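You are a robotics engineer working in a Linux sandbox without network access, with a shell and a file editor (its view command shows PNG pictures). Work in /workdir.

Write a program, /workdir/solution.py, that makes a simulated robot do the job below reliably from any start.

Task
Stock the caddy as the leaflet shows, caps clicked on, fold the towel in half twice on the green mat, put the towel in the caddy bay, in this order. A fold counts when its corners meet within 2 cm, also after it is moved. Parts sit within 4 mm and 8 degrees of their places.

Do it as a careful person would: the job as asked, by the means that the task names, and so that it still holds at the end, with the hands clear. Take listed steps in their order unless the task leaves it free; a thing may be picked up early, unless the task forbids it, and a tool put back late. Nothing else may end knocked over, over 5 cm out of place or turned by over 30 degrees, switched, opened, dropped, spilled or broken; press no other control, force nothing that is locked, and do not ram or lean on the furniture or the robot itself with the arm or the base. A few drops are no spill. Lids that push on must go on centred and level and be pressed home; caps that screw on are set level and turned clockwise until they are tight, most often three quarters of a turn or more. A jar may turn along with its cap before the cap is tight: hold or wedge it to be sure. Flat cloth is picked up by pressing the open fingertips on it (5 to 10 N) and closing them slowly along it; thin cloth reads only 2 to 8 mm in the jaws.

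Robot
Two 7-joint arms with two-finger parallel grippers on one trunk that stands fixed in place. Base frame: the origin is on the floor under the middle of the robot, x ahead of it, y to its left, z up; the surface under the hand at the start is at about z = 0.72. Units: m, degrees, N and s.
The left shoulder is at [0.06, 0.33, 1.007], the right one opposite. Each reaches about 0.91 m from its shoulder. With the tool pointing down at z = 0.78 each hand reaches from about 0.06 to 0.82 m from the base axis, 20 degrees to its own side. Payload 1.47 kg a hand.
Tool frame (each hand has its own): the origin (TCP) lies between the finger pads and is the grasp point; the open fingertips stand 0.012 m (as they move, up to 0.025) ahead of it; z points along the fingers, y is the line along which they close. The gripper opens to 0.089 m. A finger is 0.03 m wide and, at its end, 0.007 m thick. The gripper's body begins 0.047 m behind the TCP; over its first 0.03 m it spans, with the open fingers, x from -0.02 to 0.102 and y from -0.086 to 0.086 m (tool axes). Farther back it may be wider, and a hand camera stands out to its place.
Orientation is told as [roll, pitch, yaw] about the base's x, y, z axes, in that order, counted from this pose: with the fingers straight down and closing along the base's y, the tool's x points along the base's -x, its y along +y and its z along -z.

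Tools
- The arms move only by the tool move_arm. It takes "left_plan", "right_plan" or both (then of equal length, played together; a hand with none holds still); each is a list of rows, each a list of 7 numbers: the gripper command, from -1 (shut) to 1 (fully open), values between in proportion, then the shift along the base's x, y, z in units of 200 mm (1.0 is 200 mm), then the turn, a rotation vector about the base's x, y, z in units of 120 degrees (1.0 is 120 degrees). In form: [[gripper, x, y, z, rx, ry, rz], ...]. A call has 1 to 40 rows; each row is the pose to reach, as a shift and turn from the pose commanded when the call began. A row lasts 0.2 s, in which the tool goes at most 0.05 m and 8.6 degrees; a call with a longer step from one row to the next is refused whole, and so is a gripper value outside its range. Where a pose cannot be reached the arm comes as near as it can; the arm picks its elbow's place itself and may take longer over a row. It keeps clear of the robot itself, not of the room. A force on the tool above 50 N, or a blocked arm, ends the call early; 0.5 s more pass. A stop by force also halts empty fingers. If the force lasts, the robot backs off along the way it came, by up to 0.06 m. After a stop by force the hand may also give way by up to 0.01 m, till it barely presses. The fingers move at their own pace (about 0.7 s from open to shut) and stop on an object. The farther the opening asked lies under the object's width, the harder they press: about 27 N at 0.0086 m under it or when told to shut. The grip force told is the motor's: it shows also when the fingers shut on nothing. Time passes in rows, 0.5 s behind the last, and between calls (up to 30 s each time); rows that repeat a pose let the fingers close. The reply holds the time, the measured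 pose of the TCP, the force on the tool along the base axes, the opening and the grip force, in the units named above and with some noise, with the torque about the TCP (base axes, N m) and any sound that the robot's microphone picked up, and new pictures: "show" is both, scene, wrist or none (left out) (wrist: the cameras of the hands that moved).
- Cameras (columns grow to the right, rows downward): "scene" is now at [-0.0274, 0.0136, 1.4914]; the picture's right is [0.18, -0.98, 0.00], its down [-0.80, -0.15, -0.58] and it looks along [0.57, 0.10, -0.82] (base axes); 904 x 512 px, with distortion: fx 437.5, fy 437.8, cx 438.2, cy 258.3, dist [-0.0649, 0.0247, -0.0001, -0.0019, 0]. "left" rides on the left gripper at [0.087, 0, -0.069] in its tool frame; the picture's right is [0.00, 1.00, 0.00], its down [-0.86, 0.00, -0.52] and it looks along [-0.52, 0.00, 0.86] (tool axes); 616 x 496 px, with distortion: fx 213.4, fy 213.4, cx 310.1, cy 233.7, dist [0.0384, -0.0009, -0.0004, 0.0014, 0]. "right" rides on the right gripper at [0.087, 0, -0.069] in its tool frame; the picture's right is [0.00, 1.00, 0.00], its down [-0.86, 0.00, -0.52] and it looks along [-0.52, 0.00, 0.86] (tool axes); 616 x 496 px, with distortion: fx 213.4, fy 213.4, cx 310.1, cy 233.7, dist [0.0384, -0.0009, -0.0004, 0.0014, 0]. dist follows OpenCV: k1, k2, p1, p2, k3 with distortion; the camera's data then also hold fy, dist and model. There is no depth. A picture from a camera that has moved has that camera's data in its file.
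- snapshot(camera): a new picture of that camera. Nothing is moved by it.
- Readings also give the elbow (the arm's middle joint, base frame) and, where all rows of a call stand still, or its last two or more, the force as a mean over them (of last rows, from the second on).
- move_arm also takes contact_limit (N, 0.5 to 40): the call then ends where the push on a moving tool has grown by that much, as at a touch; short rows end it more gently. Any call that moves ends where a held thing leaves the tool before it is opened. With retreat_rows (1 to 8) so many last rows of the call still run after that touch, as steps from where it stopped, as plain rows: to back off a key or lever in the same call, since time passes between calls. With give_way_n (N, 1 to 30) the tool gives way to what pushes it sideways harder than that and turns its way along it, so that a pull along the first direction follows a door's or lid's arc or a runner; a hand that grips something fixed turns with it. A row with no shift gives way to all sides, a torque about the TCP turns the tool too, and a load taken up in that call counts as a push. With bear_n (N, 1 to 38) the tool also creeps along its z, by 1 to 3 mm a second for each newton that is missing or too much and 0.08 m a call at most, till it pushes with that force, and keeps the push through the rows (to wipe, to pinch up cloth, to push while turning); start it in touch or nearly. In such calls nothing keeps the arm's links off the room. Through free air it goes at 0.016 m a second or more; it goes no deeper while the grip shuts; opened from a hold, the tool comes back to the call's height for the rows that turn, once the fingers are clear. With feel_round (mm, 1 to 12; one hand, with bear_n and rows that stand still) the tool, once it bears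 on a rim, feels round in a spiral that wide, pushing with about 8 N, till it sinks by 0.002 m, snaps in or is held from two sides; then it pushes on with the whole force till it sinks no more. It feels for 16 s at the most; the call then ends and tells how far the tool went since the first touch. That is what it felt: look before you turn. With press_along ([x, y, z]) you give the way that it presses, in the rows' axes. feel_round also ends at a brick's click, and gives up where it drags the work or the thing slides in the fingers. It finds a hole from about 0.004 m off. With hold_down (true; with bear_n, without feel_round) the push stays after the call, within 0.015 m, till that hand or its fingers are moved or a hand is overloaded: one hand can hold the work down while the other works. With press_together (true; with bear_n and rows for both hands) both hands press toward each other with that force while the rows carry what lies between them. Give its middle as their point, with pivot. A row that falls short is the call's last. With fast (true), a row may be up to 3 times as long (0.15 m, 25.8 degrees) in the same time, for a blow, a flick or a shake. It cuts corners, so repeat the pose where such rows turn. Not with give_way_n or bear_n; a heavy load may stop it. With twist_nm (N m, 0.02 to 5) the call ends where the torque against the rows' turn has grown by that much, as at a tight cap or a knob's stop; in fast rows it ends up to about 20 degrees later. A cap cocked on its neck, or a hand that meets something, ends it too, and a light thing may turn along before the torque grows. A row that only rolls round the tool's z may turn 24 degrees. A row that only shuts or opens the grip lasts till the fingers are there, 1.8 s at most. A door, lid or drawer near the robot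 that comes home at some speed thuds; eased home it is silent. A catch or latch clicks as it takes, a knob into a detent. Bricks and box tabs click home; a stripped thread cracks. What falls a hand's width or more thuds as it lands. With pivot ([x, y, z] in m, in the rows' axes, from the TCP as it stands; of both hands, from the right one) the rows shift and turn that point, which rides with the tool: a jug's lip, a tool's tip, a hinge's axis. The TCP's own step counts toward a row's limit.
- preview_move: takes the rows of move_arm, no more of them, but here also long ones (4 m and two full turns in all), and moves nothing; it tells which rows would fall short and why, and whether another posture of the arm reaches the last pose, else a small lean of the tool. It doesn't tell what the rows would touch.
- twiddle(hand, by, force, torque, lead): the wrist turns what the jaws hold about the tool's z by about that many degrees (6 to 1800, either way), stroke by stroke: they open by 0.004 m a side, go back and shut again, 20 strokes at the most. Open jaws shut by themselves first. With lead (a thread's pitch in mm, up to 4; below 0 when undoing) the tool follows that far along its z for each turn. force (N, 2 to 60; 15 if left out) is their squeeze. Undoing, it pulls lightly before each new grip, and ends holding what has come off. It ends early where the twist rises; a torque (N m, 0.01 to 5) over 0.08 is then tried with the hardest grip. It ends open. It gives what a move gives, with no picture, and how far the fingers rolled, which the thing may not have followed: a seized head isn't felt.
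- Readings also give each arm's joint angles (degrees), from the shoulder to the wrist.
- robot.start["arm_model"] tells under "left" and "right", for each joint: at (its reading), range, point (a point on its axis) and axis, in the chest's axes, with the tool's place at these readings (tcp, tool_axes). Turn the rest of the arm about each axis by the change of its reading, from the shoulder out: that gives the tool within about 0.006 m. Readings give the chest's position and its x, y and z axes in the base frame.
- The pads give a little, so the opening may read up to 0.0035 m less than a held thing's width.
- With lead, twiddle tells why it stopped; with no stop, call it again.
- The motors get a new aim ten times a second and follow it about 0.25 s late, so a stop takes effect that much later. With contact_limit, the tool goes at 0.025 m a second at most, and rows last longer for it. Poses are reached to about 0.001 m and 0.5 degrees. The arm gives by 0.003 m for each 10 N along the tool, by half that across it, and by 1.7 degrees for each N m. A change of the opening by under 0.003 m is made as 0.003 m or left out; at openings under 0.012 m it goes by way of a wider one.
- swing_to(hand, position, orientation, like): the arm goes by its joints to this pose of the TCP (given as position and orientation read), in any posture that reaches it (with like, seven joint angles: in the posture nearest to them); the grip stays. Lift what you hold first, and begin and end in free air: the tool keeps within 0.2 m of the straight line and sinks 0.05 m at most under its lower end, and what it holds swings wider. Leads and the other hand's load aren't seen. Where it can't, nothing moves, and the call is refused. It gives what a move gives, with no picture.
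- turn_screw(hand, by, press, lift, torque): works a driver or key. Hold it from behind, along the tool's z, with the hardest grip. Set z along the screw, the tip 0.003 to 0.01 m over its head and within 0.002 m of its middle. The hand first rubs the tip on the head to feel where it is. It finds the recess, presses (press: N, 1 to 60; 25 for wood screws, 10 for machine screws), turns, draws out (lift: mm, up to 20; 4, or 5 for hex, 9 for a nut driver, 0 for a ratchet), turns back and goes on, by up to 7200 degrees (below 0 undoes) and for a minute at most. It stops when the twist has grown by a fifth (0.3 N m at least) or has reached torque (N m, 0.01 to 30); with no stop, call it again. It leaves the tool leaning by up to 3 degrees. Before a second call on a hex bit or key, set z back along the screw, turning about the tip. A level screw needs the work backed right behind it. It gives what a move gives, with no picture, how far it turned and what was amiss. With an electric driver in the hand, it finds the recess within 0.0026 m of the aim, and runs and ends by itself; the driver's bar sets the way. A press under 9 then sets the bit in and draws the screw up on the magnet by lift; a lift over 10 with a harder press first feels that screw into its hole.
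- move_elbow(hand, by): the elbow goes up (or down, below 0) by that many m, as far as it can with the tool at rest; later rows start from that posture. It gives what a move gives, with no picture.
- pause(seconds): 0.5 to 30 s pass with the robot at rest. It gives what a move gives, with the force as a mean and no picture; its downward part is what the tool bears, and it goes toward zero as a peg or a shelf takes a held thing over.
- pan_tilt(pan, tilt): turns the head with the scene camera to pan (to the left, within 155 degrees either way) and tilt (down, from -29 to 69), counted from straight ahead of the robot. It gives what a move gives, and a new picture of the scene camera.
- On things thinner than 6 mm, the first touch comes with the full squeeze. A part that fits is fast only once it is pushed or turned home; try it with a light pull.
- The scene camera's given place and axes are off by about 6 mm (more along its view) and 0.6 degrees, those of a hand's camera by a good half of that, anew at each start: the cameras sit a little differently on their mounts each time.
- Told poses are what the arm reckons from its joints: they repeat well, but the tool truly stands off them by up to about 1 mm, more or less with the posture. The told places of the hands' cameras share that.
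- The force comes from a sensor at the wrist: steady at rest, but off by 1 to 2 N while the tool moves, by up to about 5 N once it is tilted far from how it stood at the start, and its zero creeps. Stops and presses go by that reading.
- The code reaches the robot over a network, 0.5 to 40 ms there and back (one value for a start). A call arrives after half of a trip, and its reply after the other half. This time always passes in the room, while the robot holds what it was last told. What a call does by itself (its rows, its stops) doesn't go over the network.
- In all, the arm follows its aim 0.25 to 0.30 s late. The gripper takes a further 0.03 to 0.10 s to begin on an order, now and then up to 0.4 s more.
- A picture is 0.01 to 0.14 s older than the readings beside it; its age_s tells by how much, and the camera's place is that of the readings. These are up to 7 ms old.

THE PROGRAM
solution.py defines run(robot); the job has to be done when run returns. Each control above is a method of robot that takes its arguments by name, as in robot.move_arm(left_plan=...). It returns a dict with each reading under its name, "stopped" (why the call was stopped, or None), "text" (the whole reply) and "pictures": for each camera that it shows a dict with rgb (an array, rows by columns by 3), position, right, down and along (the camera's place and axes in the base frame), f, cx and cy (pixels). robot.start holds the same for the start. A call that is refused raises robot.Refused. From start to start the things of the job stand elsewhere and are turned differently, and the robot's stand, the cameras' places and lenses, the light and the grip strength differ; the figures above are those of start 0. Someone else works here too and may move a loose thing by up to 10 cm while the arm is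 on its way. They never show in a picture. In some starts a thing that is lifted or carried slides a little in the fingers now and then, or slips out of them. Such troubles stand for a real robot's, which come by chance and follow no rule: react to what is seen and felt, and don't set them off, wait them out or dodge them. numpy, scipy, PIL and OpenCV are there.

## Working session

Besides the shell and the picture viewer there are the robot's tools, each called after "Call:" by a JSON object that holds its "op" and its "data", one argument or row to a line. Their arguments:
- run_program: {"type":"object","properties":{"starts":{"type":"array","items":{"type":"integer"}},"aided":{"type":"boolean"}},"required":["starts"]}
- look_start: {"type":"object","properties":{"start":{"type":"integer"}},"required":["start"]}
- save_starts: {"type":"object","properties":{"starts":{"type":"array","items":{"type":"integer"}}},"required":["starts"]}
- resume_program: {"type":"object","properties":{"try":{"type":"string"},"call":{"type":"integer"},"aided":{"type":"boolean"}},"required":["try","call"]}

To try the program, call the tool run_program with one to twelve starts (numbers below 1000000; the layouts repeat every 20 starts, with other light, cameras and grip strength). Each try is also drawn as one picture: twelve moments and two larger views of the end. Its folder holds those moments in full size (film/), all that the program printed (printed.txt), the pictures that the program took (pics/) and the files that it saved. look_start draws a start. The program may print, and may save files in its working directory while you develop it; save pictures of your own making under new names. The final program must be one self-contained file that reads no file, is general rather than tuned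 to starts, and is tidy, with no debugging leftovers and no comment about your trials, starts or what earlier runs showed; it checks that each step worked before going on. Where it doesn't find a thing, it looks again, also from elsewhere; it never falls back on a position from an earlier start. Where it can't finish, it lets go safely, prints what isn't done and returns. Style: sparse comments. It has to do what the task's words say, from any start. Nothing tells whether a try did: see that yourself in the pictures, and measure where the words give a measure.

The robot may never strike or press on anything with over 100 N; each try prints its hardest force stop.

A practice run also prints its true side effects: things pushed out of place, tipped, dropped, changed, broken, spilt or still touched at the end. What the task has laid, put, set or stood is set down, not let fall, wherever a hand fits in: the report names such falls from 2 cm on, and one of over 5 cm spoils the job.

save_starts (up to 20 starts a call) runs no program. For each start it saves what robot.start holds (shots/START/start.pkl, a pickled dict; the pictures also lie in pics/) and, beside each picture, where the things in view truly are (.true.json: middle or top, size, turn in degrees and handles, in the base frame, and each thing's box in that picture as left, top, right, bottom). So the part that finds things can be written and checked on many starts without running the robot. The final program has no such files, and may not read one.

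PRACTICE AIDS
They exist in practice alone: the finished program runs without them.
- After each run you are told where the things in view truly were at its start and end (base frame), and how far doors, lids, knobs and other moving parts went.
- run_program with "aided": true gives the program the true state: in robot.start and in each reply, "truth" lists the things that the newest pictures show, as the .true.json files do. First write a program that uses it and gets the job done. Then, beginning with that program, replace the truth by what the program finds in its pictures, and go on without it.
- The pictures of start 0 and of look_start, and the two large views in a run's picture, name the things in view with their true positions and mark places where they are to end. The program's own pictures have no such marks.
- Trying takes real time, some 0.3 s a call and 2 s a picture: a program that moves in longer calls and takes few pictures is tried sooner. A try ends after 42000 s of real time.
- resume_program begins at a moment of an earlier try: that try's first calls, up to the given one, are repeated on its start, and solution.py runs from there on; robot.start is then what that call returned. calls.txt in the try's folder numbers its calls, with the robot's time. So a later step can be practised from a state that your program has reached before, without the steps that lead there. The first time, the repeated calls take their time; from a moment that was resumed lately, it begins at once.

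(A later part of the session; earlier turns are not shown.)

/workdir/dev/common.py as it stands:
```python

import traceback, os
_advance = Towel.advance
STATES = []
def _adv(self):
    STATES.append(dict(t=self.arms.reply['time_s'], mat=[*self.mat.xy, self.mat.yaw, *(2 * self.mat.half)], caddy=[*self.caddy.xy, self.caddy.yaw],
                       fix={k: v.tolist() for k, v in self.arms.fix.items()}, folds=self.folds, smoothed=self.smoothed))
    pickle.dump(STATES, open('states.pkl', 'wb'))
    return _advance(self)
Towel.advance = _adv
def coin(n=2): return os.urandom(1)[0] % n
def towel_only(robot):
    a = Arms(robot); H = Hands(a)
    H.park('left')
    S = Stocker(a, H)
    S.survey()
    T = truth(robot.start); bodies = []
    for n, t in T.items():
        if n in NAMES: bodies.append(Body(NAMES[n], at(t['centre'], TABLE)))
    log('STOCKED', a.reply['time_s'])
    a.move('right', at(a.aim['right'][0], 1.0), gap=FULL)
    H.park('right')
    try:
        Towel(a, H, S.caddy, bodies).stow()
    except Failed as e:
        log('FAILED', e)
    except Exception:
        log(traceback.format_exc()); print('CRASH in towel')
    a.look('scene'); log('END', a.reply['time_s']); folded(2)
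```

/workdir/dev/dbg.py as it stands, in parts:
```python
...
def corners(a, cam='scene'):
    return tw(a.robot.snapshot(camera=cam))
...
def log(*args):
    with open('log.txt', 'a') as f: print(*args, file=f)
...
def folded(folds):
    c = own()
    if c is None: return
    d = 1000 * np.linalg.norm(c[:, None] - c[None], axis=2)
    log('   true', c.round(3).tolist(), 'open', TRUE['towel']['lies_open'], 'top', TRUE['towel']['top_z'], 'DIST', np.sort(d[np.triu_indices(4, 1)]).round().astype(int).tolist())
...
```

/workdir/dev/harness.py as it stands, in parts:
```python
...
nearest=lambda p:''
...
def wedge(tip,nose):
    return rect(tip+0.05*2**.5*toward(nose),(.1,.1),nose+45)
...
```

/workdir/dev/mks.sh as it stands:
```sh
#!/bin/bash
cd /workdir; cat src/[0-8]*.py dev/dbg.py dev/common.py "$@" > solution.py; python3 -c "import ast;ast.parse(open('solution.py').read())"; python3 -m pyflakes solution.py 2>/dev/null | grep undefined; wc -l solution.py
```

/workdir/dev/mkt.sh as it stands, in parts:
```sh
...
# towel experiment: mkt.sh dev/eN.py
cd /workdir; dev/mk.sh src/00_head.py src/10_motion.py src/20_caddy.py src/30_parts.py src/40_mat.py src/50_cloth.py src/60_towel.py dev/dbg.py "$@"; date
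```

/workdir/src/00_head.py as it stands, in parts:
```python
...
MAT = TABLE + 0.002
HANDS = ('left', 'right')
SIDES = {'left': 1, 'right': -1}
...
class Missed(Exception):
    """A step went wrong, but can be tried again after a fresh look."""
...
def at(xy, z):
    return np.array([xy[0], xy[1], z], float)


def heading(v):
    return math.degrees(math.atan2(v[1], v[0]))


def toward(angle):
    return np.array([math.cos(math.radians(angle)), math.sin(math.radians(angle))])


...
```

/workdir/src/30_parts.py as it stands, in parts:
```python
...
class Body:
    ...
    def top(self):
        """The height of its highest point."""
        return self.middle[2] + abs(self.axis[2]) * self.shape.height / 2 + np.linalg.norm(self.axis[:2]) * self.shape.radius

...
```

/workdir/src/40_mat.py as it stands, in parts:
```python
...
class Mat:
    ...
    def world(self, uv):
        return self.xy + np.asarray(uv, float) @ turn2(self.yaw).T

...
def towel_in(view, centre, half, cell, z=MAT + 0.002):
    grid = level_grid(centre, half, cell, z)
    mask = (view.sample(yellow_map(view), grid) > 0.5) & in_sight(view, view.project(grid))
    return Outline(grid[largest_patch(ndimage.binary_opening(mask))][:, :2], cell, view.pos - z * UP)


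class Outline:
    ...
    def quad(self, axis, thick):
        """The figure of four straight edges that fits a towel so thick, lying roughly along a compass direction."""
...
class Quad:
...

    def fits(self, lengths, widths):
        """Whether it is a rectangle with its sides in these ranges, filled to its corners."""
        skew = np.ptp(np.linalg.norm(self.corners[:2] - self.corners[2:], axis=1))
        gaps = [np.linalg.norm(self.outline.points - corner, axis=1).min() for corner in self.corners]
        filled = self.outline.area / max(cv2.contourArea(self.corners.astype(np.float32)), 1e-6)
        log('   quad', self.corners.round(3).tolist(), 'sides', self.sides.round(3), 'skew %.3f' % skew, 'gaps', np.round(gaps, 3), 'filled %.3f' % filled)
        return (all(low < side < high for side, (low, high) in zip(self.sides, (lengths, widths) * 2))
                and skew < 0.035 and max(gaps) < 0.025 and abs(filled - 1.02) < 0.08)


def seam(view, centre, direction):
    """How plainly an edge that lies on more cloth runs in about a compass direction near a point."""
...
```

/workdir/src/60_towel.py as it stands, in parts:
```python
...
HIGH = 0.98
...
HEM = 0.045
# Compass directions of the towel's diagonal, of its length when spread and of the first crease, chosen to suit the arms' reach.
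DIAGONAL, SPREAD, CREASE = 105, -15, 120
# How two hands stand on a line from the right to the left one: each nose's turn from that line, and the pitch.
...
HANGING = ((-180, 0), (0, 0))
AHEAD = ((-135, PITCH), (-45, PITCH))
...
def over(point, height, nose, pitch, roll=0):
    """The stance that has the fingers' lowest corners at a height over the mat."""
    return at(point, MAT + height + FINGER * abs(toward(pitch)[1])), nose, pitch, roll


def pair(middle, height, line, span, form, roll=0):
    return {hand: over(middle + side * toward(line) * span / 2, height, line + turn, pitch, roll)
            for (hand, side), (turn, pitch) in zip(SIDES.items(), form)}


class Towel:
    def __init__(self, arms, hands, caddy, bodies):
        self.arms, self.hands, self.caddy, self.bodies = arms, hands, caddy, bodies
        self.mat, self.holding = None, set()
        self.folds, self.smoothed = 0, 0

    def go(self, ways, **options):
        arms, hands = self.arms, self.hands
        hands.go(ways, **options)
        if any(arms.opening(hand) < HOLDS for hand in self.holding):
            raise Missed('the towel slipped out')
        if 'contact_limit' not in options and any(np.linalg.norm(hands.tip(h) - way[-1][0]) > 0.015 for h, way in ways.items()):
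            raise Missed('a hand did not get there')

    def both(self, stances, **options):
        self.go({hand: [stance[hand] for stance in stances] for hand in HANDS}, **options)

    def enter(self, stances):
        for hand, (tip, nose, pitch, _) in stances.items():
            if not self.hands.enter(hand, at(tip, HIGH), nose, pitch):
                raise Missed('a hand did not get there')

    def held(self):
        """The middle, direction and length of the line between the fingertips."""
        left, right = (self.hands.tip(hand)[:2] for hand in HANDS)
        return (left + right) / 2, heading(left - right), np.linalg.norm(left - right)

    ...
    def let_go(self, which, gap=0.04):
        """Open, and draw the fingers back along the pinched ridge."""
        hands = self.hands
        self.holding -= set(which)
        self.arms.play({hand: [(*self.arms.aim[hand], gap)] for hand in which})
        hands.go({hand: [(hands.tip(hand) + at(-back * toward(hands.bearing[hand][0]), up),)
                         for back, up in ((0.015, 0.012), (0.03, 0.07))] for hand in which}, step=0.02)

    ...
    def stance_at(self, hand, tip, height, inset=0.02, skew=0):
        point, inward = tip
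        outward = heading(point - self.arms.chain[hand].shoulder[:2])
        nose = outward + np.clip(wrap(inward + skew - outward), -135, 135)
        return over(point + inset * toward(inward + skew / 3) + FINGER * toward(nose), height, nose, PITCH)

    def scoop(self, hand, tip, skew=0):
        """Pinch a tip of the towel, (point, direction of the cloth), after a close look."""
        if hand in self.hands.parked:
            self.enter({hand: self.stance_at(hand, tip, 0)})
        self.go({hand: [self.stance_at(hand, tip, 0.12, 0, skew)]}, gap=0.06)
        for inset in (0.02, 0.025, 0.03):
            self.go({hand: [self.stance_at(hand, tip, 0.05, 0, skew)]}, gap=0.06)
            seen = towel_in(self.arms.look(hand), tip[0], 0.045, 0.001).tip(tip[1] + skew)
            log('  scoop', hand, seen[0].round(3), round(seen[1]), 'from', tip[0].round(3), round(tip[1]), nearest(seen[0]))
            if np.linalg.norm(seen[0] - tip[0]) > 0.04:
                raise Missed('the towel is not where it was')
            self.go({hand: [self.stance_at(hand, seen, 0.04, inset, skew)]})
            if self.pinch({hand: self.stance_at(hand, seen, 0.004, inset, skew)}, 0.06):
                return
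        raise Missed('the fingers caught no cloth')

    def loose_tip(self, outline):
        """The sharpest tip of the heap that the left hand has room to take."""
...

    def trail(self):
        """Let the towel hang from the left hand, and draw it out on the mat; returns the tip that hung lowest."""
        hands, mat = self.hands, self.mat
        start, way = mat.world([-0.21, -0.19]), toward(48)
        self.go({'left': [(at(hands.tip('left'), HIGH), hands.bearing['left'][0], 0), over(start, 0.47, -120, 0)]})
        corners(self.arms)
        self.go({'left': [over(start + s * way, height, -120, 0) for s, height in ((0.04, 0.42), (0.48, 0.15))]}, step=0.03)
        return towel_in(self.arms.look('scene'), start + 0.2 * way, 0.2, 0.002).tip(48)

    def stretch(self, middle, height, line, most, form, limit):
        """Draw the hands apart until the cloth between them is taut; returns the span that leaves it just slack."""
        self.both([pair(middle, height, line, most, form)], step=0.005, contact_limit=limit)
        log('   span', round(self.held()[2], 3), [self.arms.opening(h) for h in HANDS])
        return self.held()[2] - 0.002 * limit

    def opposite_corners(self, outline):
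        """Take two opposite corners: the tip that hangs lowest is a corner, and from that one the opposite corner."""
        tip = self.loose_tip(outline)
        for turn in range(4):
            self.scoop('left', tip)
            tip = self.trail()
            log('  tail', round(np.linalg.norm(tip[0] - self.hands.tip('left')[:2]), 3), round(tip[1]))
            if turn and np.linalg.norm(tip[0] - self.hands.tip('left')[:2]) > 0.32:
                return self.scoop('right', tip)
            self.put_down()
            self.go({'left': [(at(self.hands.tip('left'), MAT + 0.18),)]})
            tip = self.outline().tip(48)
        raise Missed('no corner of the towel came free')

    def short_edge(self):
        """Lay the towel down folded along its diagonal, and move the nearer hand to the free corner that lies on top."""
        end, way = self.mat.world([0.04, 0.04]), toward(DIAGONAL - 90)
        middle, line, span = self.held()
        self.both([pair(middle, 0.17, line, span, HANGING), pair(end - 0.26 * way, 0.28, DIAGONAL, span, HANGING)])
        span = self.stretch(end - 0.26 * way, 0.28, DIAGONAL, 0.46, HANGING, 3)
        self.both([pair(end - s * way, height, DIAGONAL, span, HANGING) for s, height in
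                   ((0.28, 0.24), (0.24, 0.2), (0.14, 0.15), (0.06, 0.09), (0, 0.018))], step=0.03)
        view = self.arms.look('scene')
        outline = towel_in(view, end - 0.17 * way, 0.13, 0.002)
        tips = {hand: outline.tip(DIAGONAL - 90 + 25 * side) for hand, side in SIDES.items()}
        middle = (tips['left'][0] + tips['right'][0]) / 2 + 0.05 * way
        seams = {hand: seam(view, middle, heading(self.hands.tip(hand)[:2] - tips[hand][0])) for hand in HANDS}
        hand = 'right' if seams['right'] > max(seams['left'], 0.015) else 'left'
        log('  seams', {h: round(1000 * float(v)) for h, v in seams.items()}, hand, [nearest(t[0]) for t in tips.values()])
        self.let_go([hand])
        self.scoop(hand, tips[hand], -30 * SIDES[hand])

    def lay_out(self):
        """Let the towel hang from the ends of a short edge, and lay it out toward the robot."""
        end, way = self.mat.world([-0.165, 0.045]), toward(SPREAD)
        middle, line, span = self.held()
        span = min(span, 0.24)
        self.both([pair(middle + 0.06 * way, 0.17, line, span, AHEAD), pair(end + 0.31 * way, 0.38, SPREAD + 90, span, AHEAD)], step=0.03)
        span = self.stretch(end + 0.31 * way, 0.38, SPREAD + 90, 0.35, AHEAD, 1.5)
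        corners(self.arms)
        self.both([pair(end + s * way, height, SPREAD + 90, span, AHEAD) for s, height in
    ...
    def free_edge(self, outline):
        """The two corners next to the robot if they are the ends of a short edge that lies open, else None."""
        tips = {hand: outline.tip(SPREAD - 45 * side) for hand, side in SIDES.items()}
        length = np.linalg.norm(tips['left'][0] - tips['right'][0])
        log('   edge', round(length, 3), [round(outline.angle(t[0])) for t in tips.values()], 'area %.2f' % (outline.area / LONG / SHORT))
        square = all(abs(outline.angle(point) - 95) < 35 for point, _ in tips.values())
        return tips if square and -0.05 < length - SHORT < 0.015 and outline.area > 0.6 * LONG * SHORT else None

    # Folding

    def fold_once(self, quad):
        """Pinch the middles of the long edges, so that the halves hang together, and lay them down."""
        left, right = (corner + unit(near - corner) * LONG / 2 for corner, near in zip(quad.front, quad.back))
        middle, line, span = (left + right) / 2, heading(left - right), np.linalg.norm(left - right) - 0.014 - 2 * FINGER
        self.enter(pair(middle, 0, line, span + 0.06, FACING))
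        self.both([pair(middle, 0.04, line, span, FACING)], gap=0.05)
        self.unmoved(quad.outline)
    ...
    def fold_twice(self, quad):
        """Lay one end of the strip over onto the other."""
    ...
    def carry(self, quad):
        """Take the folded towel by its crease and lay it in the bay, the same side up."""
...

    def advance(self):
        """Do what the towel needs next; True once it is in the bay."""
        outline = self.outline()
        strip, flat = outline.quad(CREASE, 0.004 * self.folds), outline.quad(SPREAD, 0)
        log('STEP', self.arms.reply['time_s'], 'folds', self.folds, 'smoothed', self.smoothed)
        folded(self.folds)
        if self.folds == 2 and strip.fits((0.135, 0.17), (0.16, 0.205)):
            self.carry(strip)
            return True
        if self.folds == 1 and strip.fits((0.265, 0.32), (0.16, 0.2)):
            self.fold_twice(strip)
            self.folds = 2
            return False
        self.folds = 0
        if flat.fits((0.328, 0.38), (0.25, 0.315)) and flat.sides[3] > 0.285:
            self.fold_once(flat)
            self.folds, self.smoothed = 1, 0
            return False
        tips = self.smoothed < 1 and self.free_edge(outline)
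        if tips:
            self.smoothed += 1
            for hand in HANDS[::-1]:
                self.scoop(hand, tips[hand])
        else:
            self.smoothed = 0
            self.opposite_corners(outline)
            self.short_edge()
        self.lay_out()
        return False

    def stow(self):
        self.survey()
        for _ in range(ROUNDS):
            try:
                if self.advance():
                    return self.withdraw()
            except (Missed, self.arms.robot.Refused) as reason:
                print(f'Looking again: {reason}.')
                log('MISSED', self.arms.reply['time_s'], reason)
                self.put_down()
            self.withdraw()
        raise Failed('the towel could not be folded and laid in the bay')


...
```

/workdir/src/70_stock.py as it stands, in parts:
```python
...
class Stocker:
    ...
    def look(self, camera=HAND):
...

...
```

```bash
cd /workdir && cat dev/harness.py; cat src/35_grips.py
```

```text
# kinematic clearances of the towel steps in all layouts: harness.py [NAME=value ...] [layouts]
import sys; sys.path.insert(0,'/workdir/dev')
exec(open('/workdir/dev/lib.py').read())
from scipy.spatial import cKDTree
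for n in 'log corners spread_of folded brief'.split(): globals()[n]=lambda *a,**k: None
nearest=lambda p:''
import time
args=[a for a in sys.argv[1:] if '=' not in a]
for a in sys.argv[1:]:
    if '=' in a: exec(a)
L=pickle.load(open('/workdir/tmp/layouts.pkl','rb'))
S=pickle.load(open('/workdir/shots/0/start.pkl','rb'))
class Robot:
    class Refused(Exception): pass
    def __init__(s): s.start=S; s.r=dict(S,stopped=None); s.rows=[]; s.taut=None
    def state(s): return {h:(np.array(s.r[h+'_position']),Rot.from_euler('xyz',s.r[h+'_orientation'],degrees=True),s.r[h+'_opening']) for h in HANDS}
    def snapshot(s,camera): return {'pictures':{camera:S['pictures'][camera]}}
    def swing_to(s,hand,position,orientation,like=None):
        s.r=dict(s.r,text=''); s.r[hand+'_position']=position; s.r[hand+'_orientation']=orientation; s.rows.append(s.state()); s.r['time_s']+=3; return s.r
    def move_arm(s,**kw):
        s0=s.state(); n=max(len(kw.get(h+'_plan',[])) for h in HANDS); s.r=dict(s.r,text='',stopped=None); s.r['time_s']+=0.5+0.2*n
        for h in HANDS:
            if h+'_plan' in kw:
                P=np.array(kw[h+'_plan']); assert 1<=len(P)<=40 and np.abs(P[:,0]).max()<=1
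                Q=np.vstack([np.zeros(7),P]); assert np.linalg.norm(np.diff(Q[:,1:4],axis=0),axis=1).max()<=0.25001
                R=Rot.from_rotvec(np.radians(Q[:,4:]*120)); assert np.degrees((R[1:]*R[:-1].inv()).magnitude()).max()<=8.6
        for i in range(n):
            for h in HANDS:
                if h+'_plan' in kw:
                    p=np.array(kw[h+'_plan'][i])
                    s.r[h+'_position']=(s0[h][0]+p[1:4]*0.2).tolist()
                    s.r[h+'_orientation']=(Rot.from_rotvec(np.radians(p[4:]*120))*s0[h][1]).as_euler('xyz',degrees=True).tolist()
                    s.r[h+'_opening']=max(0.003,(p[0]+1)/2*0.089)
            if i%2==0 or i==n-1: s.rows.append(s.state())
            if 'contact_limit' in kw and 'left_plan' in kw and 'right_plan' in kw and s.taut:
                st=s.state(); tips=[st[h][0]-st[h][1].apply(UP)*TIP for h in HANDS]
                if np.linalg.norm(tips[0]-tips[1])>s.taut[0]: s.taut.pop(0); s.r['stopped']='x'; break
        return s.r
def rect(c,size,yaw):
    g=level_grid((0,0),np.array(size)/2,0.002,0)[...,:2].reshape(-1,2)
    return Outline(np.array(c)+g@turn2(yaw).T,0.002,np.array([0,0,.77]))
def wedge(tip,nose):
    return rect(tip+0.05*2**.5*toward(nose),(.1,.1),nose+45)
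WHERE={}
def judge(A,rows,bodies,caddy):
    WHERE.clear()
    worst=dict(hand=1,arm=1,part=1,caddy=1,j7=0,j4=180,ik=0,j6=0,tiltl=0,tiltr=0)
    for st in rows:
        sk,cl={},{}
        for h,(pos,rot,gap) in st.items():
            j=A.chain[h].posture(pos,rot,0,bent=10)
            cl[h]=pos+np.vstack(hand_points(gap))@tool_axes(rot).T
            worst['tilt'+h[0]]=max(worst['tilt'+h[0]],math.degrees(np.linalg.norm(split(rot)[0])))
            if j is None: worst['ik']+=1; WHERE['ik']=h[0]+str(((pos-at(m.xy,MAT))*100).round().astype(int).tolist()); continue
            p=A.chain[h].forward(np.radians(j))[2]; pts=[p[0],p[3],p[4],p[6],pos+rot.apply(UP)*0.12]
            sk[h]=np.vstack([np.linspace(a,b,10) for a,b in zip(pts,pts[1:])])
            worst['j7']=max(worst['j7'],abs(j[6])); worst['j4']=min(worst['j4'],j[3]); worst['j6']=max(worst['j6'],abs(j[5]-40))
            full=cl[h]; tip=pos-rot.apply(UP)*TIP-at(m.xy,MAT); tag=h[0]+str((tip*100).round().astype(int).tolist()).replace(' ','')
            v=min(*(body_distance(full,b).min() for b in bodies),*(body_distance(sk[h][:31],b).min()-0.06 for b in bodies))
            if v<worst['part']: worst['part']=v; WHERE['part']=tag
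            uv=caddy.local(full[:,:2]); outside=np.linalg.norm(np.maximum(np.abs(uv)-CADDY_HALF,0),axis=-1); inside=np.clip((BAY_HALF-np.abs(uv-BAY)).min(-1),0,1)
            v=np.hypot(outside+inside,np.maximum(full[:,2]-CADDY_TOP,0)).min()
            if v<worst['caddy']: worst['caddy']=v; WHERE['caddy']=tag
        worst['hand']=min(worst['hand'],cKDTree(cl['left']).query(cl['right'])[0].min())
        if len(sk)==2: worst['arm']=min(worst['arm'],cKDTree(sk['left']).query(sk['right'])[0].min())
    return worst
def show(k,name,w,t):
    print(f"{k:2d} {name:7s} t{t:3.0f}",' '.join(f"{n} {v*1000:4.0f}" for n,v in w.items() if n in('hand','arm','part','caddy')),' '.join(f"{n} {v:3.0f}" for n,v in w.items() if n not in('hand','arm','part','caddy')),*(f'{n}@{v}' for n,v in WHERE.items() if n=='ik' or w[n]<0.03))
STEPS=globals().get('STEPS','open,openl,smooth,once,twice,carry').split(',')
for k in [int(a) for a in args] or (0,2,6,9,10,14,17):
    r=Robot(); A=Arms(r); H=Hands(A); caddy=Caddy(*L[k]['caddy'])
    s=Stocker.__new__(Stocker); s.caddy,s.bodies=caddy,{}
    for n in ORDER: s.bodies[n]=s.seat(n)
    bodies=list(s.bodies.values())
    T=Towel(A,H,caddy,bodies); m=T.mat=Mat(*L[k]['mat'],0,.46,.40); T.unmoved=lambda o:None
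    for h in HANDS: H.park(h)
    def towel_in(view,centre,half,cell,z=0):
        if cell==0.001: return wedge(centre,LAST)
        return QUEUE.pop(0)()
    _s=Towel.scoop
    def scoop(hand,tip,skew=0):
        globals()['LAST']=tip[1]; _s(T,hand,tip,skew)
    T.scoop=scoop
    def apex():
        c=(H.tip('right')[:2]+H.tip('left')[:2])/2+.21*toward(DIAGONAL+90)
        return Outline(np.vstack([wedge(c+s*.04*toward(DIAGONAL),DIAGONAL-90-5*s).points for s in (-1,1)]),.002,np.array([0,0,.77]))
    tail=lambda:wedge(m.world([.11,.167])-.36*toward(48),48)
    def whole(hand):
        sc=[0.05*(hand=='left'),0.05*(hand=='right')]
        globals()['seam']=lambda *a: sc.pop(0)
        T.opposite_corners(rect(m.world([-.03,0.03]),(.2,.2),30)); T.short_edge(); T.lay_out()
    FLAT=m.world([-.165,.045])+.15*toward(SPREAD)
    def smooth():
        tips=T.free_edge(rect(FLAT,(.36,.3),SPREAD))
        for hand in HANDS[::-1]: T.scoop(hand,tips[hand])
        T.lay_out()
    sc=m.world(globals().get('STRIP',[-0.06,-0.005]))
    for name,taut,queue,f in (('open',[.43,.25],[tail]*3+[apex],lambda:whole('right')),('openl',[.43,.25],[tail]*3+[apex],lambda:whole('left')),
        ('smooth',[.25],[],smooth),
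        ('once',[.26],[],lambda:T.fold_once(rect(FLAT,(.36,.3),SPREAD).quad(SPREAD,0))),
        ('twice',[],[],lambda:T.fold_twice(rect(sc,(.3,.18),CREASE).quad(CREASE,0))),
        ('carry',[],[],lambda:T.carry(rect(sc+.075*toward(CREASE),(.15,.18),CREASE).quad(CREASE,0)))):
        if name not in STEPS: continue
        r.rows=[]; r.taut=taut; QUEUE=queue; t0=r.r['time_s']
        try: f(); T.withdraw()
        except Missed as e: print('MISSED',e); T.holding=set(); T.withdraw()
        show(k,name,judge(A,r.rows,bodies,caddy),r.r['time_s']-t0)


# ---------------------------------------------------------------- choosing grips

SPINS = np.arange(-345, 15, 15)
# Heights over a part's foot at which the fingers may end, best first.
GRIPS = {'can': (0.09, 0.102), 'pot': (0.04, 0.052), 'blue bottle': (0.042, 0.056), 'green bottle': (0.042, 0.056),
         'remover': (0.037, 0.042), 'swab tube': (0.042, 0.058), 'brush': (0.038, 0.058), 'lid': (0.003,),
         'red cap': (0.005, 0.013), 'blue cap': (0.005, 0.013), 'green cap': (0.005, 0.013)}


def finger_reach(gap):
    return math.sqrt(0.05 ** 2 - ((gap - 0.02) / 2) ** 2) - 0.0245


def tool_axes(rot):
    return rot.as_matrix() @ TOOL_AT_REST


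def hand_points(gap):
    """Points on the surface of a hand, in tool axes: (fingers, everything else)."""
    tip = finger_reach(gap)
    fingers = [(x, side * (gap / 2 + thick), tip - back) for side in (-1, 1) for x in np.linspace(-0.015, 0.015, 5)
               for back, thick in ((0, 0), (0, 0.007), (0.01, 0.013), (0.02, 0.013), (0.032, 0.013), (0.045, 0.013))]
    elbow = [np.interp(gap, (0, 0.026, 0.05, 0.066, 0.089), values) for values in
             ((0.052, 0.063, 0.074, 0.08, 0.088), (-0.04, -0.047, -0.053, -0.06, -0.071))]
    link = [*np.linspace((gap / 2 + 0.013, tip - 0.03), elbow, 7), *np.linspace(elbow, (0.051, -0.1), 4)[1:]]
    rest = [(x, side * y, z) for y, z in link for side in (-1, 1) for x in (-0.007, 0.007)]
    rest += [(x, y, -0.047) for x in np.linspace(-0.022, 0.022, 5) for y in np.linspace(-0.051, 0.051, 9)]
    rest += [(side * np.interp(-z, (0.047, 0.11), (0.022, 0.036)), y, z) for side in (-1, 1)
             for y in np.linspace(-0.051, 0.051, 7) for z in np.arange(-0.062, -0.16, -0.015)]
    rest += [(*(0.045 * toward(a)), z) for a in range(0, 360, 30) for z in np.arange(-0.17, -0.27, -0.02)]
    rest += [(x, y, z) for x, z in ((0.05, -0.085), (0.065, -0.08), (0.078, -0.074), (0.09, -0.068), (0.1, -0.068),
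                                    (0.111, -0.075), (0.111, -0.09), (0.1, -0.105)) for y in (-0.017, 0, 0.017)]
    return np.array(fingers), np.array(rest)


def room_for(points, bodies, caddy):
    """Least distance of each set of points from the bodies, the caddy and the leaflet that stands behind it."""
    uv = caddy.local(points[..., :2])
    outside = np.linalg.norm(np.maximum(np.abs(uv) - CADDY_HALF, 0), axis=-1)
    inside = np.clip((BAY_HALF - np.abs(uv - BAY)).min(-1), 0, np.maximum(points[..., 2] - CADDY_FLOOR, 0) * 5)
    room = np.hypot(outside + inside, np.maximum(points[..., 2] - CADDY_TOP, 0) * 2)
    room = np.minimum(room, np.minimum(caddy.xy[0] + 0.2 - points[..., 0], (points[..., 2] - TABLE) * 5))
    middle = points.reshape(-1, 3).mean(0)
    for body in bodies:
        if np.linalg.norm(body.foot[:2] - middle[:2]) < 0.33:
            room = np.minimum(room, body_distance(points, body))
    return room.min(-1)


def spins_on(body):
    """The hand's turns about a part's axis that are worth trying; on a lying part the fingers stay about level."""
    if abs(body.axis[2]) > 0.9:
        return SPINS
    return (heading(body.axis) + np.add.outer([0, 180], [0, -10, 10, -19, 19]).ravel()) % 360 - 360


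class Grip:
    """How a part is held: at a pitch to the fingers, which end at a height over its foot and reach depth past its axis."""

    def __init__(self, name, pitch, low, depth=0.012):
        c, s = toward(pitch)
        self.name, self.pitch, self.width = name, pitch, 2 * SHAPES[name].radius
        self.axis = np.array([s, 0, -c])
        height = low + 0.015 * abs(s) + depth * abs(c)
        if abs(pitch) > 60:
            height = SHAPES[name].height - height if abs(pitch) > 100 else SHAPES[name].height * 0.45
        self.foot = np.array([0, 0, finger_reach(self.width) - depth]) - height * self.axis

    def body(self, pos, rot):
        return Body(self.name, pos + tool_axes(rot) @ self.foot, tool_axes(rot) @ self.axis)

    def pose(self, body, spin, rise=0.0):
        """The hand's pose on a body, turned by spin about its axis."""
        tip = unit(np.cross(UP, body.axis + [1e-9, 0, 0])) * math.acos(np.clip(body.axis[2], -1, 1))
        rot = Rot.from_rotvec(tip) * attitude(spin, self.pitch)
        return body.foot - tool_axes(rot) @ self.foot + rise * UP, rot

    def rooms(self, body, play, bodies, caddy):
        """The hand's clearance at each spin, with the fingers open by play a side."""
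        fingers, rest = hand_points(self.width + 2 * play)
        poses = [(pos, tool_axes(rot)) for pos, rot in (self.pose(body, spin) for spin in spins_on(body))]
        rooms = np.zeros(len(poses))
        usable = [k for k, (_, axes) in enumerate(poses) if axes[2, 2] < -0.45]
        if usable and body_distance(rest, Body(self.name, self.foot, self.axis)).min() > 0.004:
            points = np.array([poses[k][0] + np.vstack([fingers, rest]) @ poses[k][1].T for k in usable])
            rooms[usable] = room_for(points, bodies, caddy)
        return rooms
```

```bash
cd /workdir && python3 - <<'EOF'
import re
p='src/60_towel.py'
s=open(p).read()
s=s.replace("""        self.mat, self.holding = None, set()
        self.folds, self.smoothed = 0, 0
""","""        self.mat, self.holding, self.folds = None, set(), 0
""")
s=s.replace("""        if hand in self.hands.parked:
            self.enter({hand: self.stance_at(hand, tip, 0)})
""","""        if hand in self.hands.parked:
            point, *bearing = self.stance_at(hand, tip, 0)
            self.enter({hand: (point + [0, 0.1 * SIDES[hand], 0], *bearing)})
""")
a=s.index("    def trail(self):"); b=s.index("    def stretch(self")
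s=s[:a]+'''    def trail(self):
        """Let the towel hang from the left hand, and draw it out on the mat; returns the tip that hung lowest."""
        hands = self.hands
        start, way = self.mat.world([-0.225, -0.2]), toward(TRAIL)
        self.go({'left': [(at(hands.tip('left'), HIGH), hands.bearing['left'][0], 0), over(start, 0.47, -120, 0)]})
        corners(self.arms)
        self.go({'left': [over(start + s * way, height, -120, 0) for s, height in ((0.04, 0.42), (0.4, 0.17), (0.53, 0.025))]}, step=0.03)
        return towel_in(self.arms.look('scene'), start + 0.2 * way, 0.25, 0.002).tip(TRAIL)

'''+s[b:]
a=s.index("    def opposite_corners(self"); b=s.index("    # Folding")
s=s[:a]+'''    def opposite_corners(self, outline):
        """Take two opposite corners: the tip that hangs lowest is a corner, and from that one the opposite corner."""
        tip = self.loose_tip(outline)
        for turn in range(4):
            self.scoop('left', tip)
            tip = self.trail()
            log('  tail', round(np.linalg.norm(tip[0] - self.hands.tip('left')[:2]), 3), round(tip[1]), nearest(tip[0]))
            if turn and np.linalg.norm(tip[0] - self.hands.tip('left')[:2]) > 0.41:
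                return self.scoop('right', tip)
            self.let_go(['left'])
            self.go({'left': [(at(self.hands.tip('left'), MAT + 0.16),)]})
        raise Missed('no corner of the towel came free')

    def short_edge(self):
        """Lay the towel down folded along its diagonal, and move one hand to the free corner that lies on top."""
        end, way = self.mat.world([0.04, 0.04]), toward(DIAGONAL - 90)
        middle, line, span = self.held()
        span = min(span, 0.38)
        self.both([pair(middle, 0.17, line, span, HANGING), pair(end - 0.26 * way, 0.28, DIAGONAL, span, HANGING)])
        span = self.stretch(end - 0.26 * way, 0.28, DIAGONAL, 0.46, HANGING, 3)
        self.both([pair(end - s * way, height, DIAGONAL, span, HANGING) for s, height in
                   ((0.28, 0.24), (0.24, 0.2), (0.14, 0.15), (0.06, 0.09), (0, 0.018))], step=0.03)
        view = self.arms.look('scene')
        outline = towel_in(view, end - 0.17 * way, 0.13, 0.002)
        tips = {hand: outline.tip(DIAGONAL - 90 + 25 * side) for hand, side in SIDES.items()}
        middle = (tips['left'][0] + tips['right'][0]) / 2 + 0.05 * way
        seams = {hand: seam(view, middle, heading(self.hands.tip(hand)[:2] - tips[hand][0])) for hand in HANDS}
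        tip = tips['right' if seams['right'] > 0.9 * seams['left'] else 'left']
        hand = max(HANDS, key=lambda hand: np.linalg.norm(self.hands.tip(hand)[:2] - tip[0]))
        log('  seams', {h: round(1000 * float(v)) for h, v in seams.items()}, hand, [nearest(t[0]) for t in tips.values()])
        self.let_go([hand])
        self.scoop(hand, tip, -30 * SIDES[hand])

    def lay_out(self):
        """Let the towel hang from the ends of a short edge, and lay it out toward the robot."""
        end, way = self.mat.world([-0.165, 0.045]), toward(SPREAD)
        middle, line, span = self.held()
        span = min(span, 0.24)
        self.both([pair(middle + 0.06 * way, 0.17, line, span, AHEAD), pair(end + 0.31 * way, 0.38, SPREAD + 90, span, AHEAD)], step=0.03)
        span = self.stretch(end + 0.31 * way, 0.38, SPREAD + 90, 0.35, AHEAD, 1.5)
        corners(self.arms)
        self.both([pair(end + s * way, height, SPREAD + 90, span, AHEAD) for s, height in
                   ((0.34, 0.34), (0.32, 0.295), (0.24, 0.235), (0.14, 0.155), (0.04, 0.06), (0, 0.01))], step=0.03)
        self.let_go(HANDS, 0.03)

'''+s[b:]
s=s.replace("DIAGONAL, SPREAD, CREASE = 105, -15, 120","TRAIL, DIAGONAL, SPREAD, CREASE = 42, 105, -15, 120")
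s=s.replace("# Compass directions of the towel's diagonal, of its length when spread and of the first crease, chosen to suit the arms' reach.","# Compass directions that suit the arms' reach: of the towel drawn out, its diagonal, its length when spread, the first crease.")
a=s.index("    def advance(self):"); b=s.index("    def stow(self):")
s=s[:a]+'''    def advance(self):
        """Do what the towel needs next; True once it is in the bay."""
        outline = self.outline()
        strip, flat = outline.quad(CREASE, 0.004 * self.folds), outline.quad(SPREAD, 0)
        log('STEP', self.arms.reply['time_s'], 'folds', self.folds)
        folded(self.folds)
        if self.folds == 2 and strip.fits((0.135, 0.17), (0.16, 0.205)):
            self.carry(strip)
            return True
        if self.folds == 1 and strip.fits((0.265, 0.32), (0.16, 0.2)):
            self.fold_twice(strip)
            self.folds = 2
            return False
        self.folds = 0
        if flat.fits((0.305, 0.38), (0.25, 0.315), 0.05, 0.035) and flat.sides[3] > 0.28:
            self.fold_once(flat)
            self.folds = 1
            return False
        self.opposite_corners(outline)
        self.short_edge()
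        self.lay_out()
        return False

'''+s[b:]
open(p,'w').write(s)
p='src/40_mat.py'
s=open(p).read()
s=s.replace("def fits(self, lengths, widths):","def fits(self, lengths, widths, most_skew=0.035, most_gap=0.025):").replace("and skew < 0.035 and max(gaps) < 0.025 and","and skew < most_skew and max(gaps) < most_gap and")
open(p,'w').write(s)
p='dev/common.py'
s=open(p).read()
s=s.replace(", smoothed=self.smoothed","")
open(p,'w').write(s)
p='dev/harness.py'
s=open(p).read()
s=s.replace("tail=lambda:wedge(m.world([.11,.167])-.36*toward(48),48)","tail=lambda:wedge(m.world([-.225,-.2])+.1*toward(42),42)")
s=s.replace("        ('smooth',[.25],[],smooth),\n","")
s=s.replace("open,openl,smooth,","open,openl,")
open(p,'w').write(s)
EOF
cd dev && python3 harness.py 2>&1 | tail -40
```

```text
 0 open    t107 hand   86 arm  220 part  165 caddy   29 j7 148 j4  54 ik   0 j6  65 tiltl  29 tiltr  41 caddy@r[9,-16,2]
 0 openl   t107 hand   54 arm  205 part  163 caddy   29 j7 148 j4  54 ik   0 j6  65 tiltl  29 tiltr  43 caddy@r[9,-16,2]
 0 once    t 32 hand  125 arm  364 part  169 caddy   27 j7 142 j4  46 ik   0 j6  58 tiltl  25 tiltr  49 caddy@r[-4,-16,3]
 0 twice   t 35 hand   85 arm  159 part  189 caddy   16 j7 136 j4  42 ik   0 j6  40 tiltl   5 tiltr  48 caddy@r[-5,-16,1]
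 0 carry   t 34 hand   25 arm  154 part   20 caddy   15 j7  92 j4  56 ik   0 j6  54 tiltl  25 tiltr  29 part@r[11,-39,2] caddy@l[11,-26,3]
 2 open    t107 hand   77 arm  266 part  202 caddy   59 j7 140 j4  55 ik   0 j6  64 tiltl  27 tiltr  30
 2 openl   t107 hand   47 arm  192 part  202 caddy   59 j7 140 j4  55 ik   0 j6  64 tiltl  27 tiltr  31
 2 once    t 31 hand  120 arm  359 part  200 caddy   53 j7 137 j4  55 ik   0 j6  50 tiltl  25 tiltr  37
 2 twice   t 35 hand   85 arm  198 part  221 caddy   29 j7 164 j4  68 ik   0 j6  74 tiltl   5 tiltr  45 caddy@r[-5,-16,1]
 2 carry   t 34 hand   24 arm  182 part   20 caddy   15 j7 107 j4  73 ik   0 j6  52 tiltl  25 tiltr  22 part@r[11,-41,2] caddy@l[11,-29,3]
 6 open    t108 hand   76 arm  231 part  185 caddy   41 j7 131 j4  43 ik   1 j6  72 tiltl  41 tiltr  36 ik@l[-16, 7, 8]
 6 openl   t108 hand   43 arm  144 part  185 caddy   41 j7 131 j4  43 ik   1 j6  72 tiltl  41 tiltr  37 ik@l[-16, 7, 8]
 6 once    t 32 hand  123 arm  362 part  186 caddy   40 j7 124 j4  53 ik   0 j6  55 tiltl  25 tiltr  41
 6 twice   t 35 hand   68 arm  220 part  205 caddy   13 j7 126 j4  58 ik   0 j6  72 tiltl  19 tiltr  45 caddy@r[-5,-16,1]
 6 carry   t 34 hand   23 arm  181 part   21 caddy   11 j7 115 j4  50 ik   0 j6  50 tiltl  35 tiltr  22 part@r[10,-39,2] caddy@l[9,-27,3]
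 9 open    t107 hand   77 arm  262 part   60 caddy   67 j7 140 j4  55 ik   0 j6  64 tiltl  27 tiltr  31
 9 openl   t107 hand   47 arm  194 part   59 caddy   67 j7 140 j4  55 ik   0 j6  64 tiltl  27 tiltr  32
 9 once    t 31 hand  121 arm  361 part   35 caddy   53 j7 138 j4  55 ik   0 j6  50 tiltl  25 tiltr  38
 9 twice   t 35 hand   85 arm  196 part   43 caddy   29 j7 162 j4  69 ik   0 j6  40 tiltl   5 tiltr  45 caddy@r[-5,-16,1]
 9 carry   t 35 hand   26 arm  179 part    0 caddy   14 j7 115 j4  54 ik   0 j6  52 tiltl  29 tiltr  22 part@l[4,-43,8] caddy@l[10,-44,3]
10 open    t108 hand   78 arm  234 part  171 caddy   22 j7 142 j4  46 ik   0 j6  65 tiltl  42 tiltr  51 caddy@r[9,-16,2]
10 openl   t108 hand   49 arm  178 part  171 caddy   22 j7 142 j4  46 ik   0 j6  65 tiltl  42 tiltr  53 caddy@r[9,-16,2]
10 once    t 32 hand  132 arm  371 part  180 caddy   44 j7 132 j4  25 ik   0 j6  53 tiltl  25 tiltr  59
10 twice   t 35 hand   85 arm  181 part  209 caddy   31 j7 128 j4  46 ik   0 j6  60 tiltl  12 tiltr  45
10 carry   t 34 hand   29 arm  166 part   19 caddy   14 j7  99 j4  52 ik   0 j6  53 tiltl  30 tiltr  29 part@r[12,-40,2] caddy@l[12,-27,3]
14 open    t107 hand   77 arm  251 part  238 caddy  100 j7 132 j4  56 ik   0 j6  69 tiltl  35 tiltr  32
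14 openl   t107 hand   43 arm  157 part  241 caddy  100 j7 132 j4  56 ik   0 j6  69 tiltl  35 tiltr  32
14 once    t 32 hand  120 arm  359 part  241 caddy   81 j7 128 j4  55 ik   0 j6  49 tiltl  25 tiltr  36
14 twice   t 35 hand   85 arm  221 part  264 caddy   51 j7 143 j4  57 ik   0 j6  75 tiltl  11 tiltr  45
14 carry   t 34 hand   24 arm  181 part   20 caddy   11 j7 119 j4  49 ik   0 j6  61 tiltl  35 tiltr  22 part@r[11,-46,2] caddy@l[10,-33,3]
17 open    t107 hand   75 arm  256 part  206 caddy   47 j7 127 j4  51 ik   1 j6  71 tiltl  27 tiltr  25 ik@r[-13, -12, 7]
17 openl   t107 hand   45 arm  166 part  207 caddy   47 j7 127 j4  51 ik   1 j6  71 tiltl  27 tiltr  25 ik@r[-13, -12, 7]
17 once    t 32 hand  120 arm  359 part  187 caddy   41 j7 128 j4  57 ik   0 j6  41 tiltl  25 tiltr  27
17 twice   t 35 hand   85 arm  232 part  208 caddy   25 j7 148 j4  55 ik   0 j6  86 tiltl   5 tiltr  45 caddy@r[-5,-16,1]
17 carry   t 34 hand   25 arm  183 part   20 caddy   14 j7 118 j4  54 ik   0 j6  51 tiltl  29 tiltr  22 part@r[11,-40,2] caddy@l[11,-27,3]
```

```bash
cd /workdir && ls runs/034_start163/ && grep -l "slipped out" runs/*/log.txt | while read f; do echo "== $f"; grep -n -B3 -A4 "slipped out" $f | grep -v "seen\|foot over" | cut -c1-260 | head -9; done | head -120
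```

```text
calls.txt
caps.pkl
film
film.png
log.txt
pics
printed.txt
shots.pkl
solution.py
== runs/032_start120/log.txt
210-  tail 0.368 73
211-  scoop right [0.467 0.197] 69 from [0.471 0.208] 73 true corner 2 at 7 z 0.736
212-   pinch 1122.7 {'right': 0.0027}
213:MISSED 1129.1 the towel slipped out
214-FAILED the towel could not be folded and laid in the bay
215-END 1149.9
216-   true [[0.376, 0.482, 0.733], [0.441, 0.332, 0.738], [0.382, 0.305, 0.749], [0.394, 0.295, 0.729]] open 0.21 top 0.781 DIST [25, 60, 66, 164, 178, 188]
== runs/032_start121/log.txt
12-   !! 67.4 ['heard: thud', 'stopped in row 7 (right hand): the held thing left the tool; the commanded pose is now the measured one'] [[-5, 9, 36, 120, -29, 27, 38]]
13:MISSED the can slipped out
14- found can [0.6 3.5 -1.6 tilt 90] [0.2 1.  0. ] 1.27
15- inspected can [0.2 2.8 -0.7 tilt 90] [ 0.18  0.98 -0.04] 1.29
16-plan can pitch -90 foot [0.072 0.    0.013] -270 -195 [ 0.771 -0.076  0.751] [-1.  0.  0.]
== runs/032_start130/log.txt
67-   !! 263.2 ['heard: thud', 'stopped in row 10 (right hand): the held thing left the tool; the commanded pose is now the measured one'] [[6, 27, 8, 89, -4, 64, 0]]
68:MISSED the remover slipped out
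69- found remover [0.1 -0.0 -2.8 tilt 90] [-0.1  1.  -0. ] 1.33
70- found swab tube [-1.0 0.2 0.0 tilt 0] [0. 0. 1.] 0.88
71- inspected remover [0.2 -0.5 -3.0 tilt 90] [-0.11  0.99  0.05] 1.32
72-plan remover pitch -70 foot [0.032 0.    0.034] -270 -180 [ 0.79  -0.034  0.739] [-1.  0.  0.]
--
87-   !! 369.3 ['heard: thud', 'stopped in row 22 (right hand): the held thing left the tool; the commanded pose is now the measured one'] [[-17, 45, 46, 103, 1, -6, -53]]
88:MISSED the remover slipped out
== runs/032_start137/log.txt
68-   !! 260.6 ['heard: thud', 'stopped in row 8 (right hand): the held thing left the tool; the commanded pose is now the measured one'] [[-11, 11, 2, 108, -1, 61, -68]]
69:MISSED the brush slipped out
70- found brush [-0.1 -1.2 -1.4 tilt 89] [ 0.2  1.  -0.1] 1.42
71- inspected brush [-0.2 -1.1 -2.7 tilt 89] [ 0.27  0.96 -0.05] 1.41
72-FAILED there is no room to take the brush
73-STOCKED 279.9
--
119-  scoop left [0.474 0.131] 29 from [0.476 0.163] 4 true corner 0 at 22 z 0.738
120-   pinch 588.9 {'left': 0.0015}
== runs/033_start140/log.txt
80-  scoop left [0.58  0.396] 35 from [0.593 0.4  ] 43 true corner 0 at 72 z 0.723
81-   pinch 666.7 {'left': 0.0092}
82-   !! 669.6 ['stopped in row 12 (left hand): the held thing left the tool; the commanded pose is now the measured one'] [[82, 14, -93, 101, 15, 80, -20]]
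83:MISSED 669.6 the towel slipped out
84-STEP 676.3 folds 0 smoothed 0
85-   true [[0.445, 0.365, 0.723], [0.498, 0.346, 0.723], [0.624, 0.489, 0.723], [0.671, 0.41, 0.723]] open 0.26 top 0.785 DIST [56, 92, 184, 191, 218, 230]
86-   quad [[0.734, 0.387], [0.602, 0.505], [0.439, 0.371], [0.537, 0.304]] sides [0.177 0.211 0.118 0.214] skew 0.084 gaps [0.04  0.001 0.001 0.008] filled 0.951
87-   edge 0.236 [101, 91] area 0.26
== runs/034_start161/log.txt
65-   !! 352.0 ['heard: thud', 'stopped in row 11 (right hand): the held thing left the tool; the commanded pose is now the measured one'] [[-25, 32, 46, 82, -23, 76, 23]]
66:MISSED the green bottle slipped out
67- found green bottle [-6.2 1.1 0.0 tilt 90] [0.2 1.  0. ] 1.0
68- inspected green bottle [-0.5 0.5 0.0 tilt 90] [0.02 1.   0.  ] 1.4
69-plan green bottle pitch -90 foot [0.047 0.    0.022] -252.24958549141934 -180.0 [ 0.741 -0.075  0.744] [-1.  0.  0.]
--
91-   !! 508.4 ['stopped in row 19 (right hand): the held thing left the tool; the commanded pose is now the measured one'] [[40, 65, -3, 59, -51, 75, 121]]
92:MISSED the green cap slipped out
93- found green cap [61.9 145.4 4.6 tilt 0] [0.  0.8 0.5] 0.79
== runs/034_start163/log.txt
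65-   felt r t388.9 z0.8698 F[0.0, -2.6, 8.5] o0.0264 g16.3 ['the right tool went since the first touch: [-0.0054, 0.0015, -0.0004]']
67-   !! 391.8 ['heard: thud, thud, thud', 'stopped in row 11 (right hand): the held thing left the tool; the commanded pose is now the measured one'] [[19, -11, 20, 136, -3, 41, 26]]
68:MISSED the green cap slipped out
69- found green cap [890.7 -655.3 724.4 tilt 90] [-0.  -0.8 -0.5] 0.75
70- inspected green cap [961.1 -646.8 707.5 tilt 90] [ 1.   -0.02  0.02] 0.58
71- guess green cap [813.4 -1032.9 762.7 tilt 90] 1.29
72- inspected green cap [827.7 -1070.5 723.1 tilt 90 OLD] [ 0.91 -0.02 -0.42] 0.26
== runs/034_start174/log.txt
33-   !! 214.1 ['heard: thud', 'stopped in row 8 (right hand): the held thing left the tool; the commanded pose is now the measured one'] [[0, 9, -1, 117, 6, 73, -11]]
34:MISSED the red cap slipped out
35-   !! 215.3 ['heard: thud'] [[0, 5, -2, 111, 5, 84, -10]]
36- found red cap None None 0.0
37- found blue cap [-0.4 -0.4 0.5 tilt 0] [0. 0. 1.] 0.85
38- guess red cap [732.2 -154.0 719.5 tilt 90] 0.62
```

```bash
cd /workdir && grep -h "inspected\| found \| guess " runs/03[24]_*/log.txt | cut -c1-110 | awk '{print}' | sort -k2,3 | awk 'NR%2==0' | head -90
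```

```text
 found blue cap [-0.4 -0.4 0.5 tilt 0] [0. 0. 1.] 0.85
 found blue cap [1.2 -1.1 0.5 tilt 0] [0. 0. 1.] 0.86
 inspected blue cap [-0.1 0.8 0.5 tilt 0] [0. 0. 1.] 1.34
 inspected blue cap [-0.7 -0.0 0.5 tilt 0] [0. 0. 1.] 1.07
 inspected blue cap [-1.1 0.1 0.3 tilt 90] [-0.51 -0.86  0.  ] 1.36
 inspected blue cap [0.2 0.2 0.5 tilt 0] [0. 0. 1.] 1.18
 inspected blue cap [0.3 1.1 0.5 tilt 0] [0. 0. 1.] 1.43
 inspected brush [-0.2 -1.1 -2.7 tilt 89] [ 0.27  0.96 -0.05] 1.41
 found can [-0.0 3.1 0.5 tilt 0] [0. 0. 1.] 0.93
 inspected can [-0.1 0.7 0.5 tilt 0] [0. 0. 1.] 0.94
 inspected can [-0.3 1.2 0.5 tilt 0] [0. 0. 1.] 0.91
 found can [-0.7 1.2 0.5 tilt 0] [0. 0. 1.] 0.95
 found can [-1.1 3.2 0.5 tilt 0] [0. 0. 1.] 0.85
 inspected can [-1.4 0.3 -0.5 tilt 90] [-1.   -0.01 -0.02] 1.32
 inspected can [-1.6 0.2 -1.8 tilt 90] [-1.   -0.01 -0.02] 1.31
 inspected can [-2.1 0.5 -0.8 tilt 90] [-1.   -0.01 -0.06] 1.34
 found can [-285.4 -239.9 49.5 tilt 90] [0. 0. 1.] 0.47
 found can [-285.8 -238.3 49.5 tilt 90] [0. 0. 1.] 0.47
 found can [-286.8 -240.9 49.5 tilt 90] [0. 0. 1.] 0.46
 inspected can [0.2 2.8 -0.7 tilt 90] [ 0.18  0.98 -0.04] 1.29
 found can [0.6 3.5 -1.6 tilt 90] [0.2 1.  0. ] 1.27
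 guess can [14.5 -4.9 -7.6 tilt 90] 1.5
 guess can [19.2 -5.6 -11.8 tilt 90] 1.5
 found green bottle [-6.2 1.1 0.0 tilt 90] [0.2 1.  0. ] 1.0
 inspected green bottle [-0.5 0.5 0.0 tilt 90] [0.02 1.   0.  ] 1.4
 inspected green bottle [-0.7 0.4 0.0 tilt 90] [-1.    0.01  0.  ] 1.42
 inspected green bottle [0.5 1.1 0.0 tilt 0] [0. 0. 1.] 1.43
 found green cap [890.7 -655.3 724.4 tilt 90] [-0.  -0.8 -0.5] 0.75
 guess green cap [813.4 -1032.9 762.7 tilt 90] 1.29
 inspected green cap [-0.1 -0.6 0.5 tilt 0] [0. 0. 1.] 0.85
 inspected green cap [-0.4 1.2 -0.7 tilt 90] [ 0.48 -0.88  0.  ] 0.89
 inspected green cap [-0.5 0.6 0.5 tilt 0] [0. 0. 1.] 0.96
 inspected green cap [-1.9 1.2 0.5 tilt 180] [0. 0. 1.] 0.9
 inspected green cap [1.3 1.7 -0.5 tilt 90] [0. 0. 1.] 1.28
 inspected green cap [532.4 -645.5 712.3 tilt 90 OLD] [-0.02  0.98 -0.19] 0.58
 inspected green cap [959.5 -647.0 707.7 tilt 90 OLD] [ 0.97  0.01 -0.25] 0.6
 found lid None None 0.0
 inspected lid [-0.1 0.8 0.5 tilt 0] [0. 0. 1.] 1.49
 inspected lid [-0.3 1.0 0.5 tilt 0] [0. 0. 1.] 1.49
 inspected lid [-0.6 1.0 0.0 tilt 90] [-0.49  0.87  0.  ] 1.38
 inspected lid [-1.0 0.3 0.0 tilt 90] [1.   0.01 0.  ] 1.1
 inspected lid [-15.0 16.7 -40.5 tilt 0] [0. 0. 1.] 0.29
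 inspected lid [0.5 0.4 0.5 tilt 0] [0. 0. 1.] 1.43
 inspected lid [4.3 -2.0 -6.5 tilt 90] [0.77 0.18 0.61] 1.41
 guess lid [9.2 -34.7 -40.5 tilt 0] 0.26
 found red cap None None 0.0
 guess red cap [619.8 -69.4 755.5 tilt 90] 0.08
 inspected red cap None None 0.0
 inspected red cap [-0.2 1.0 -0.7 tilt 90] [-0.47  0.88  0.  ] 1.51
 inspected red cap [-0.6 1.1 0.3 tilt 90] [0.51 0.86 0.  ] 1.49
 inspected red cap [-0.9 -1.1 0.5 tilt 180] [0. 0. 1.] 1.43
 inspected red cap [0.1 1.2 0.5 tilt 0] [0. 0. 1.] 1.59
 inspected red cap [0.5 -0.1 -0.7 tilt 90] [ 0.53 -0.85  0.  ] 1.48
 inspected red cap [1.0 0.2 -0.7 tilt 90] [1. 0. 0.] 1.4
 inspected remover [-0.3 -0.1 0.0 tilt 90] [-0.09  1.    0.  ] 1.36
 found remover [-276.8 -270.2 18.5 tilt 90] [0. 0. 1.] 0.67
 found remover [0.1 -0.0 -2.8 tilt 90] [-0.1  1.  -0. ] 1.33
 inspected remover [0.2 -0.5 -3.0 tilt 90] [-0.11  0.99  0.05] 1.32
 inspected remover [0.5 -0.0 -1.8 tilt 90] [-1. -0.  0.] 1.27
 inspected remover [0.9 0.7 -1.2 tilt 90] [-0.37 -0.93 -0.03] 1.27
 found swab tube [-0.8 0.2 0.0 tilt 0] [0. 0. 1.] 0.91
 found swab tube [-1.2 0.4 0.0 tilt 0] [0. 0. 1.] 0.96
```

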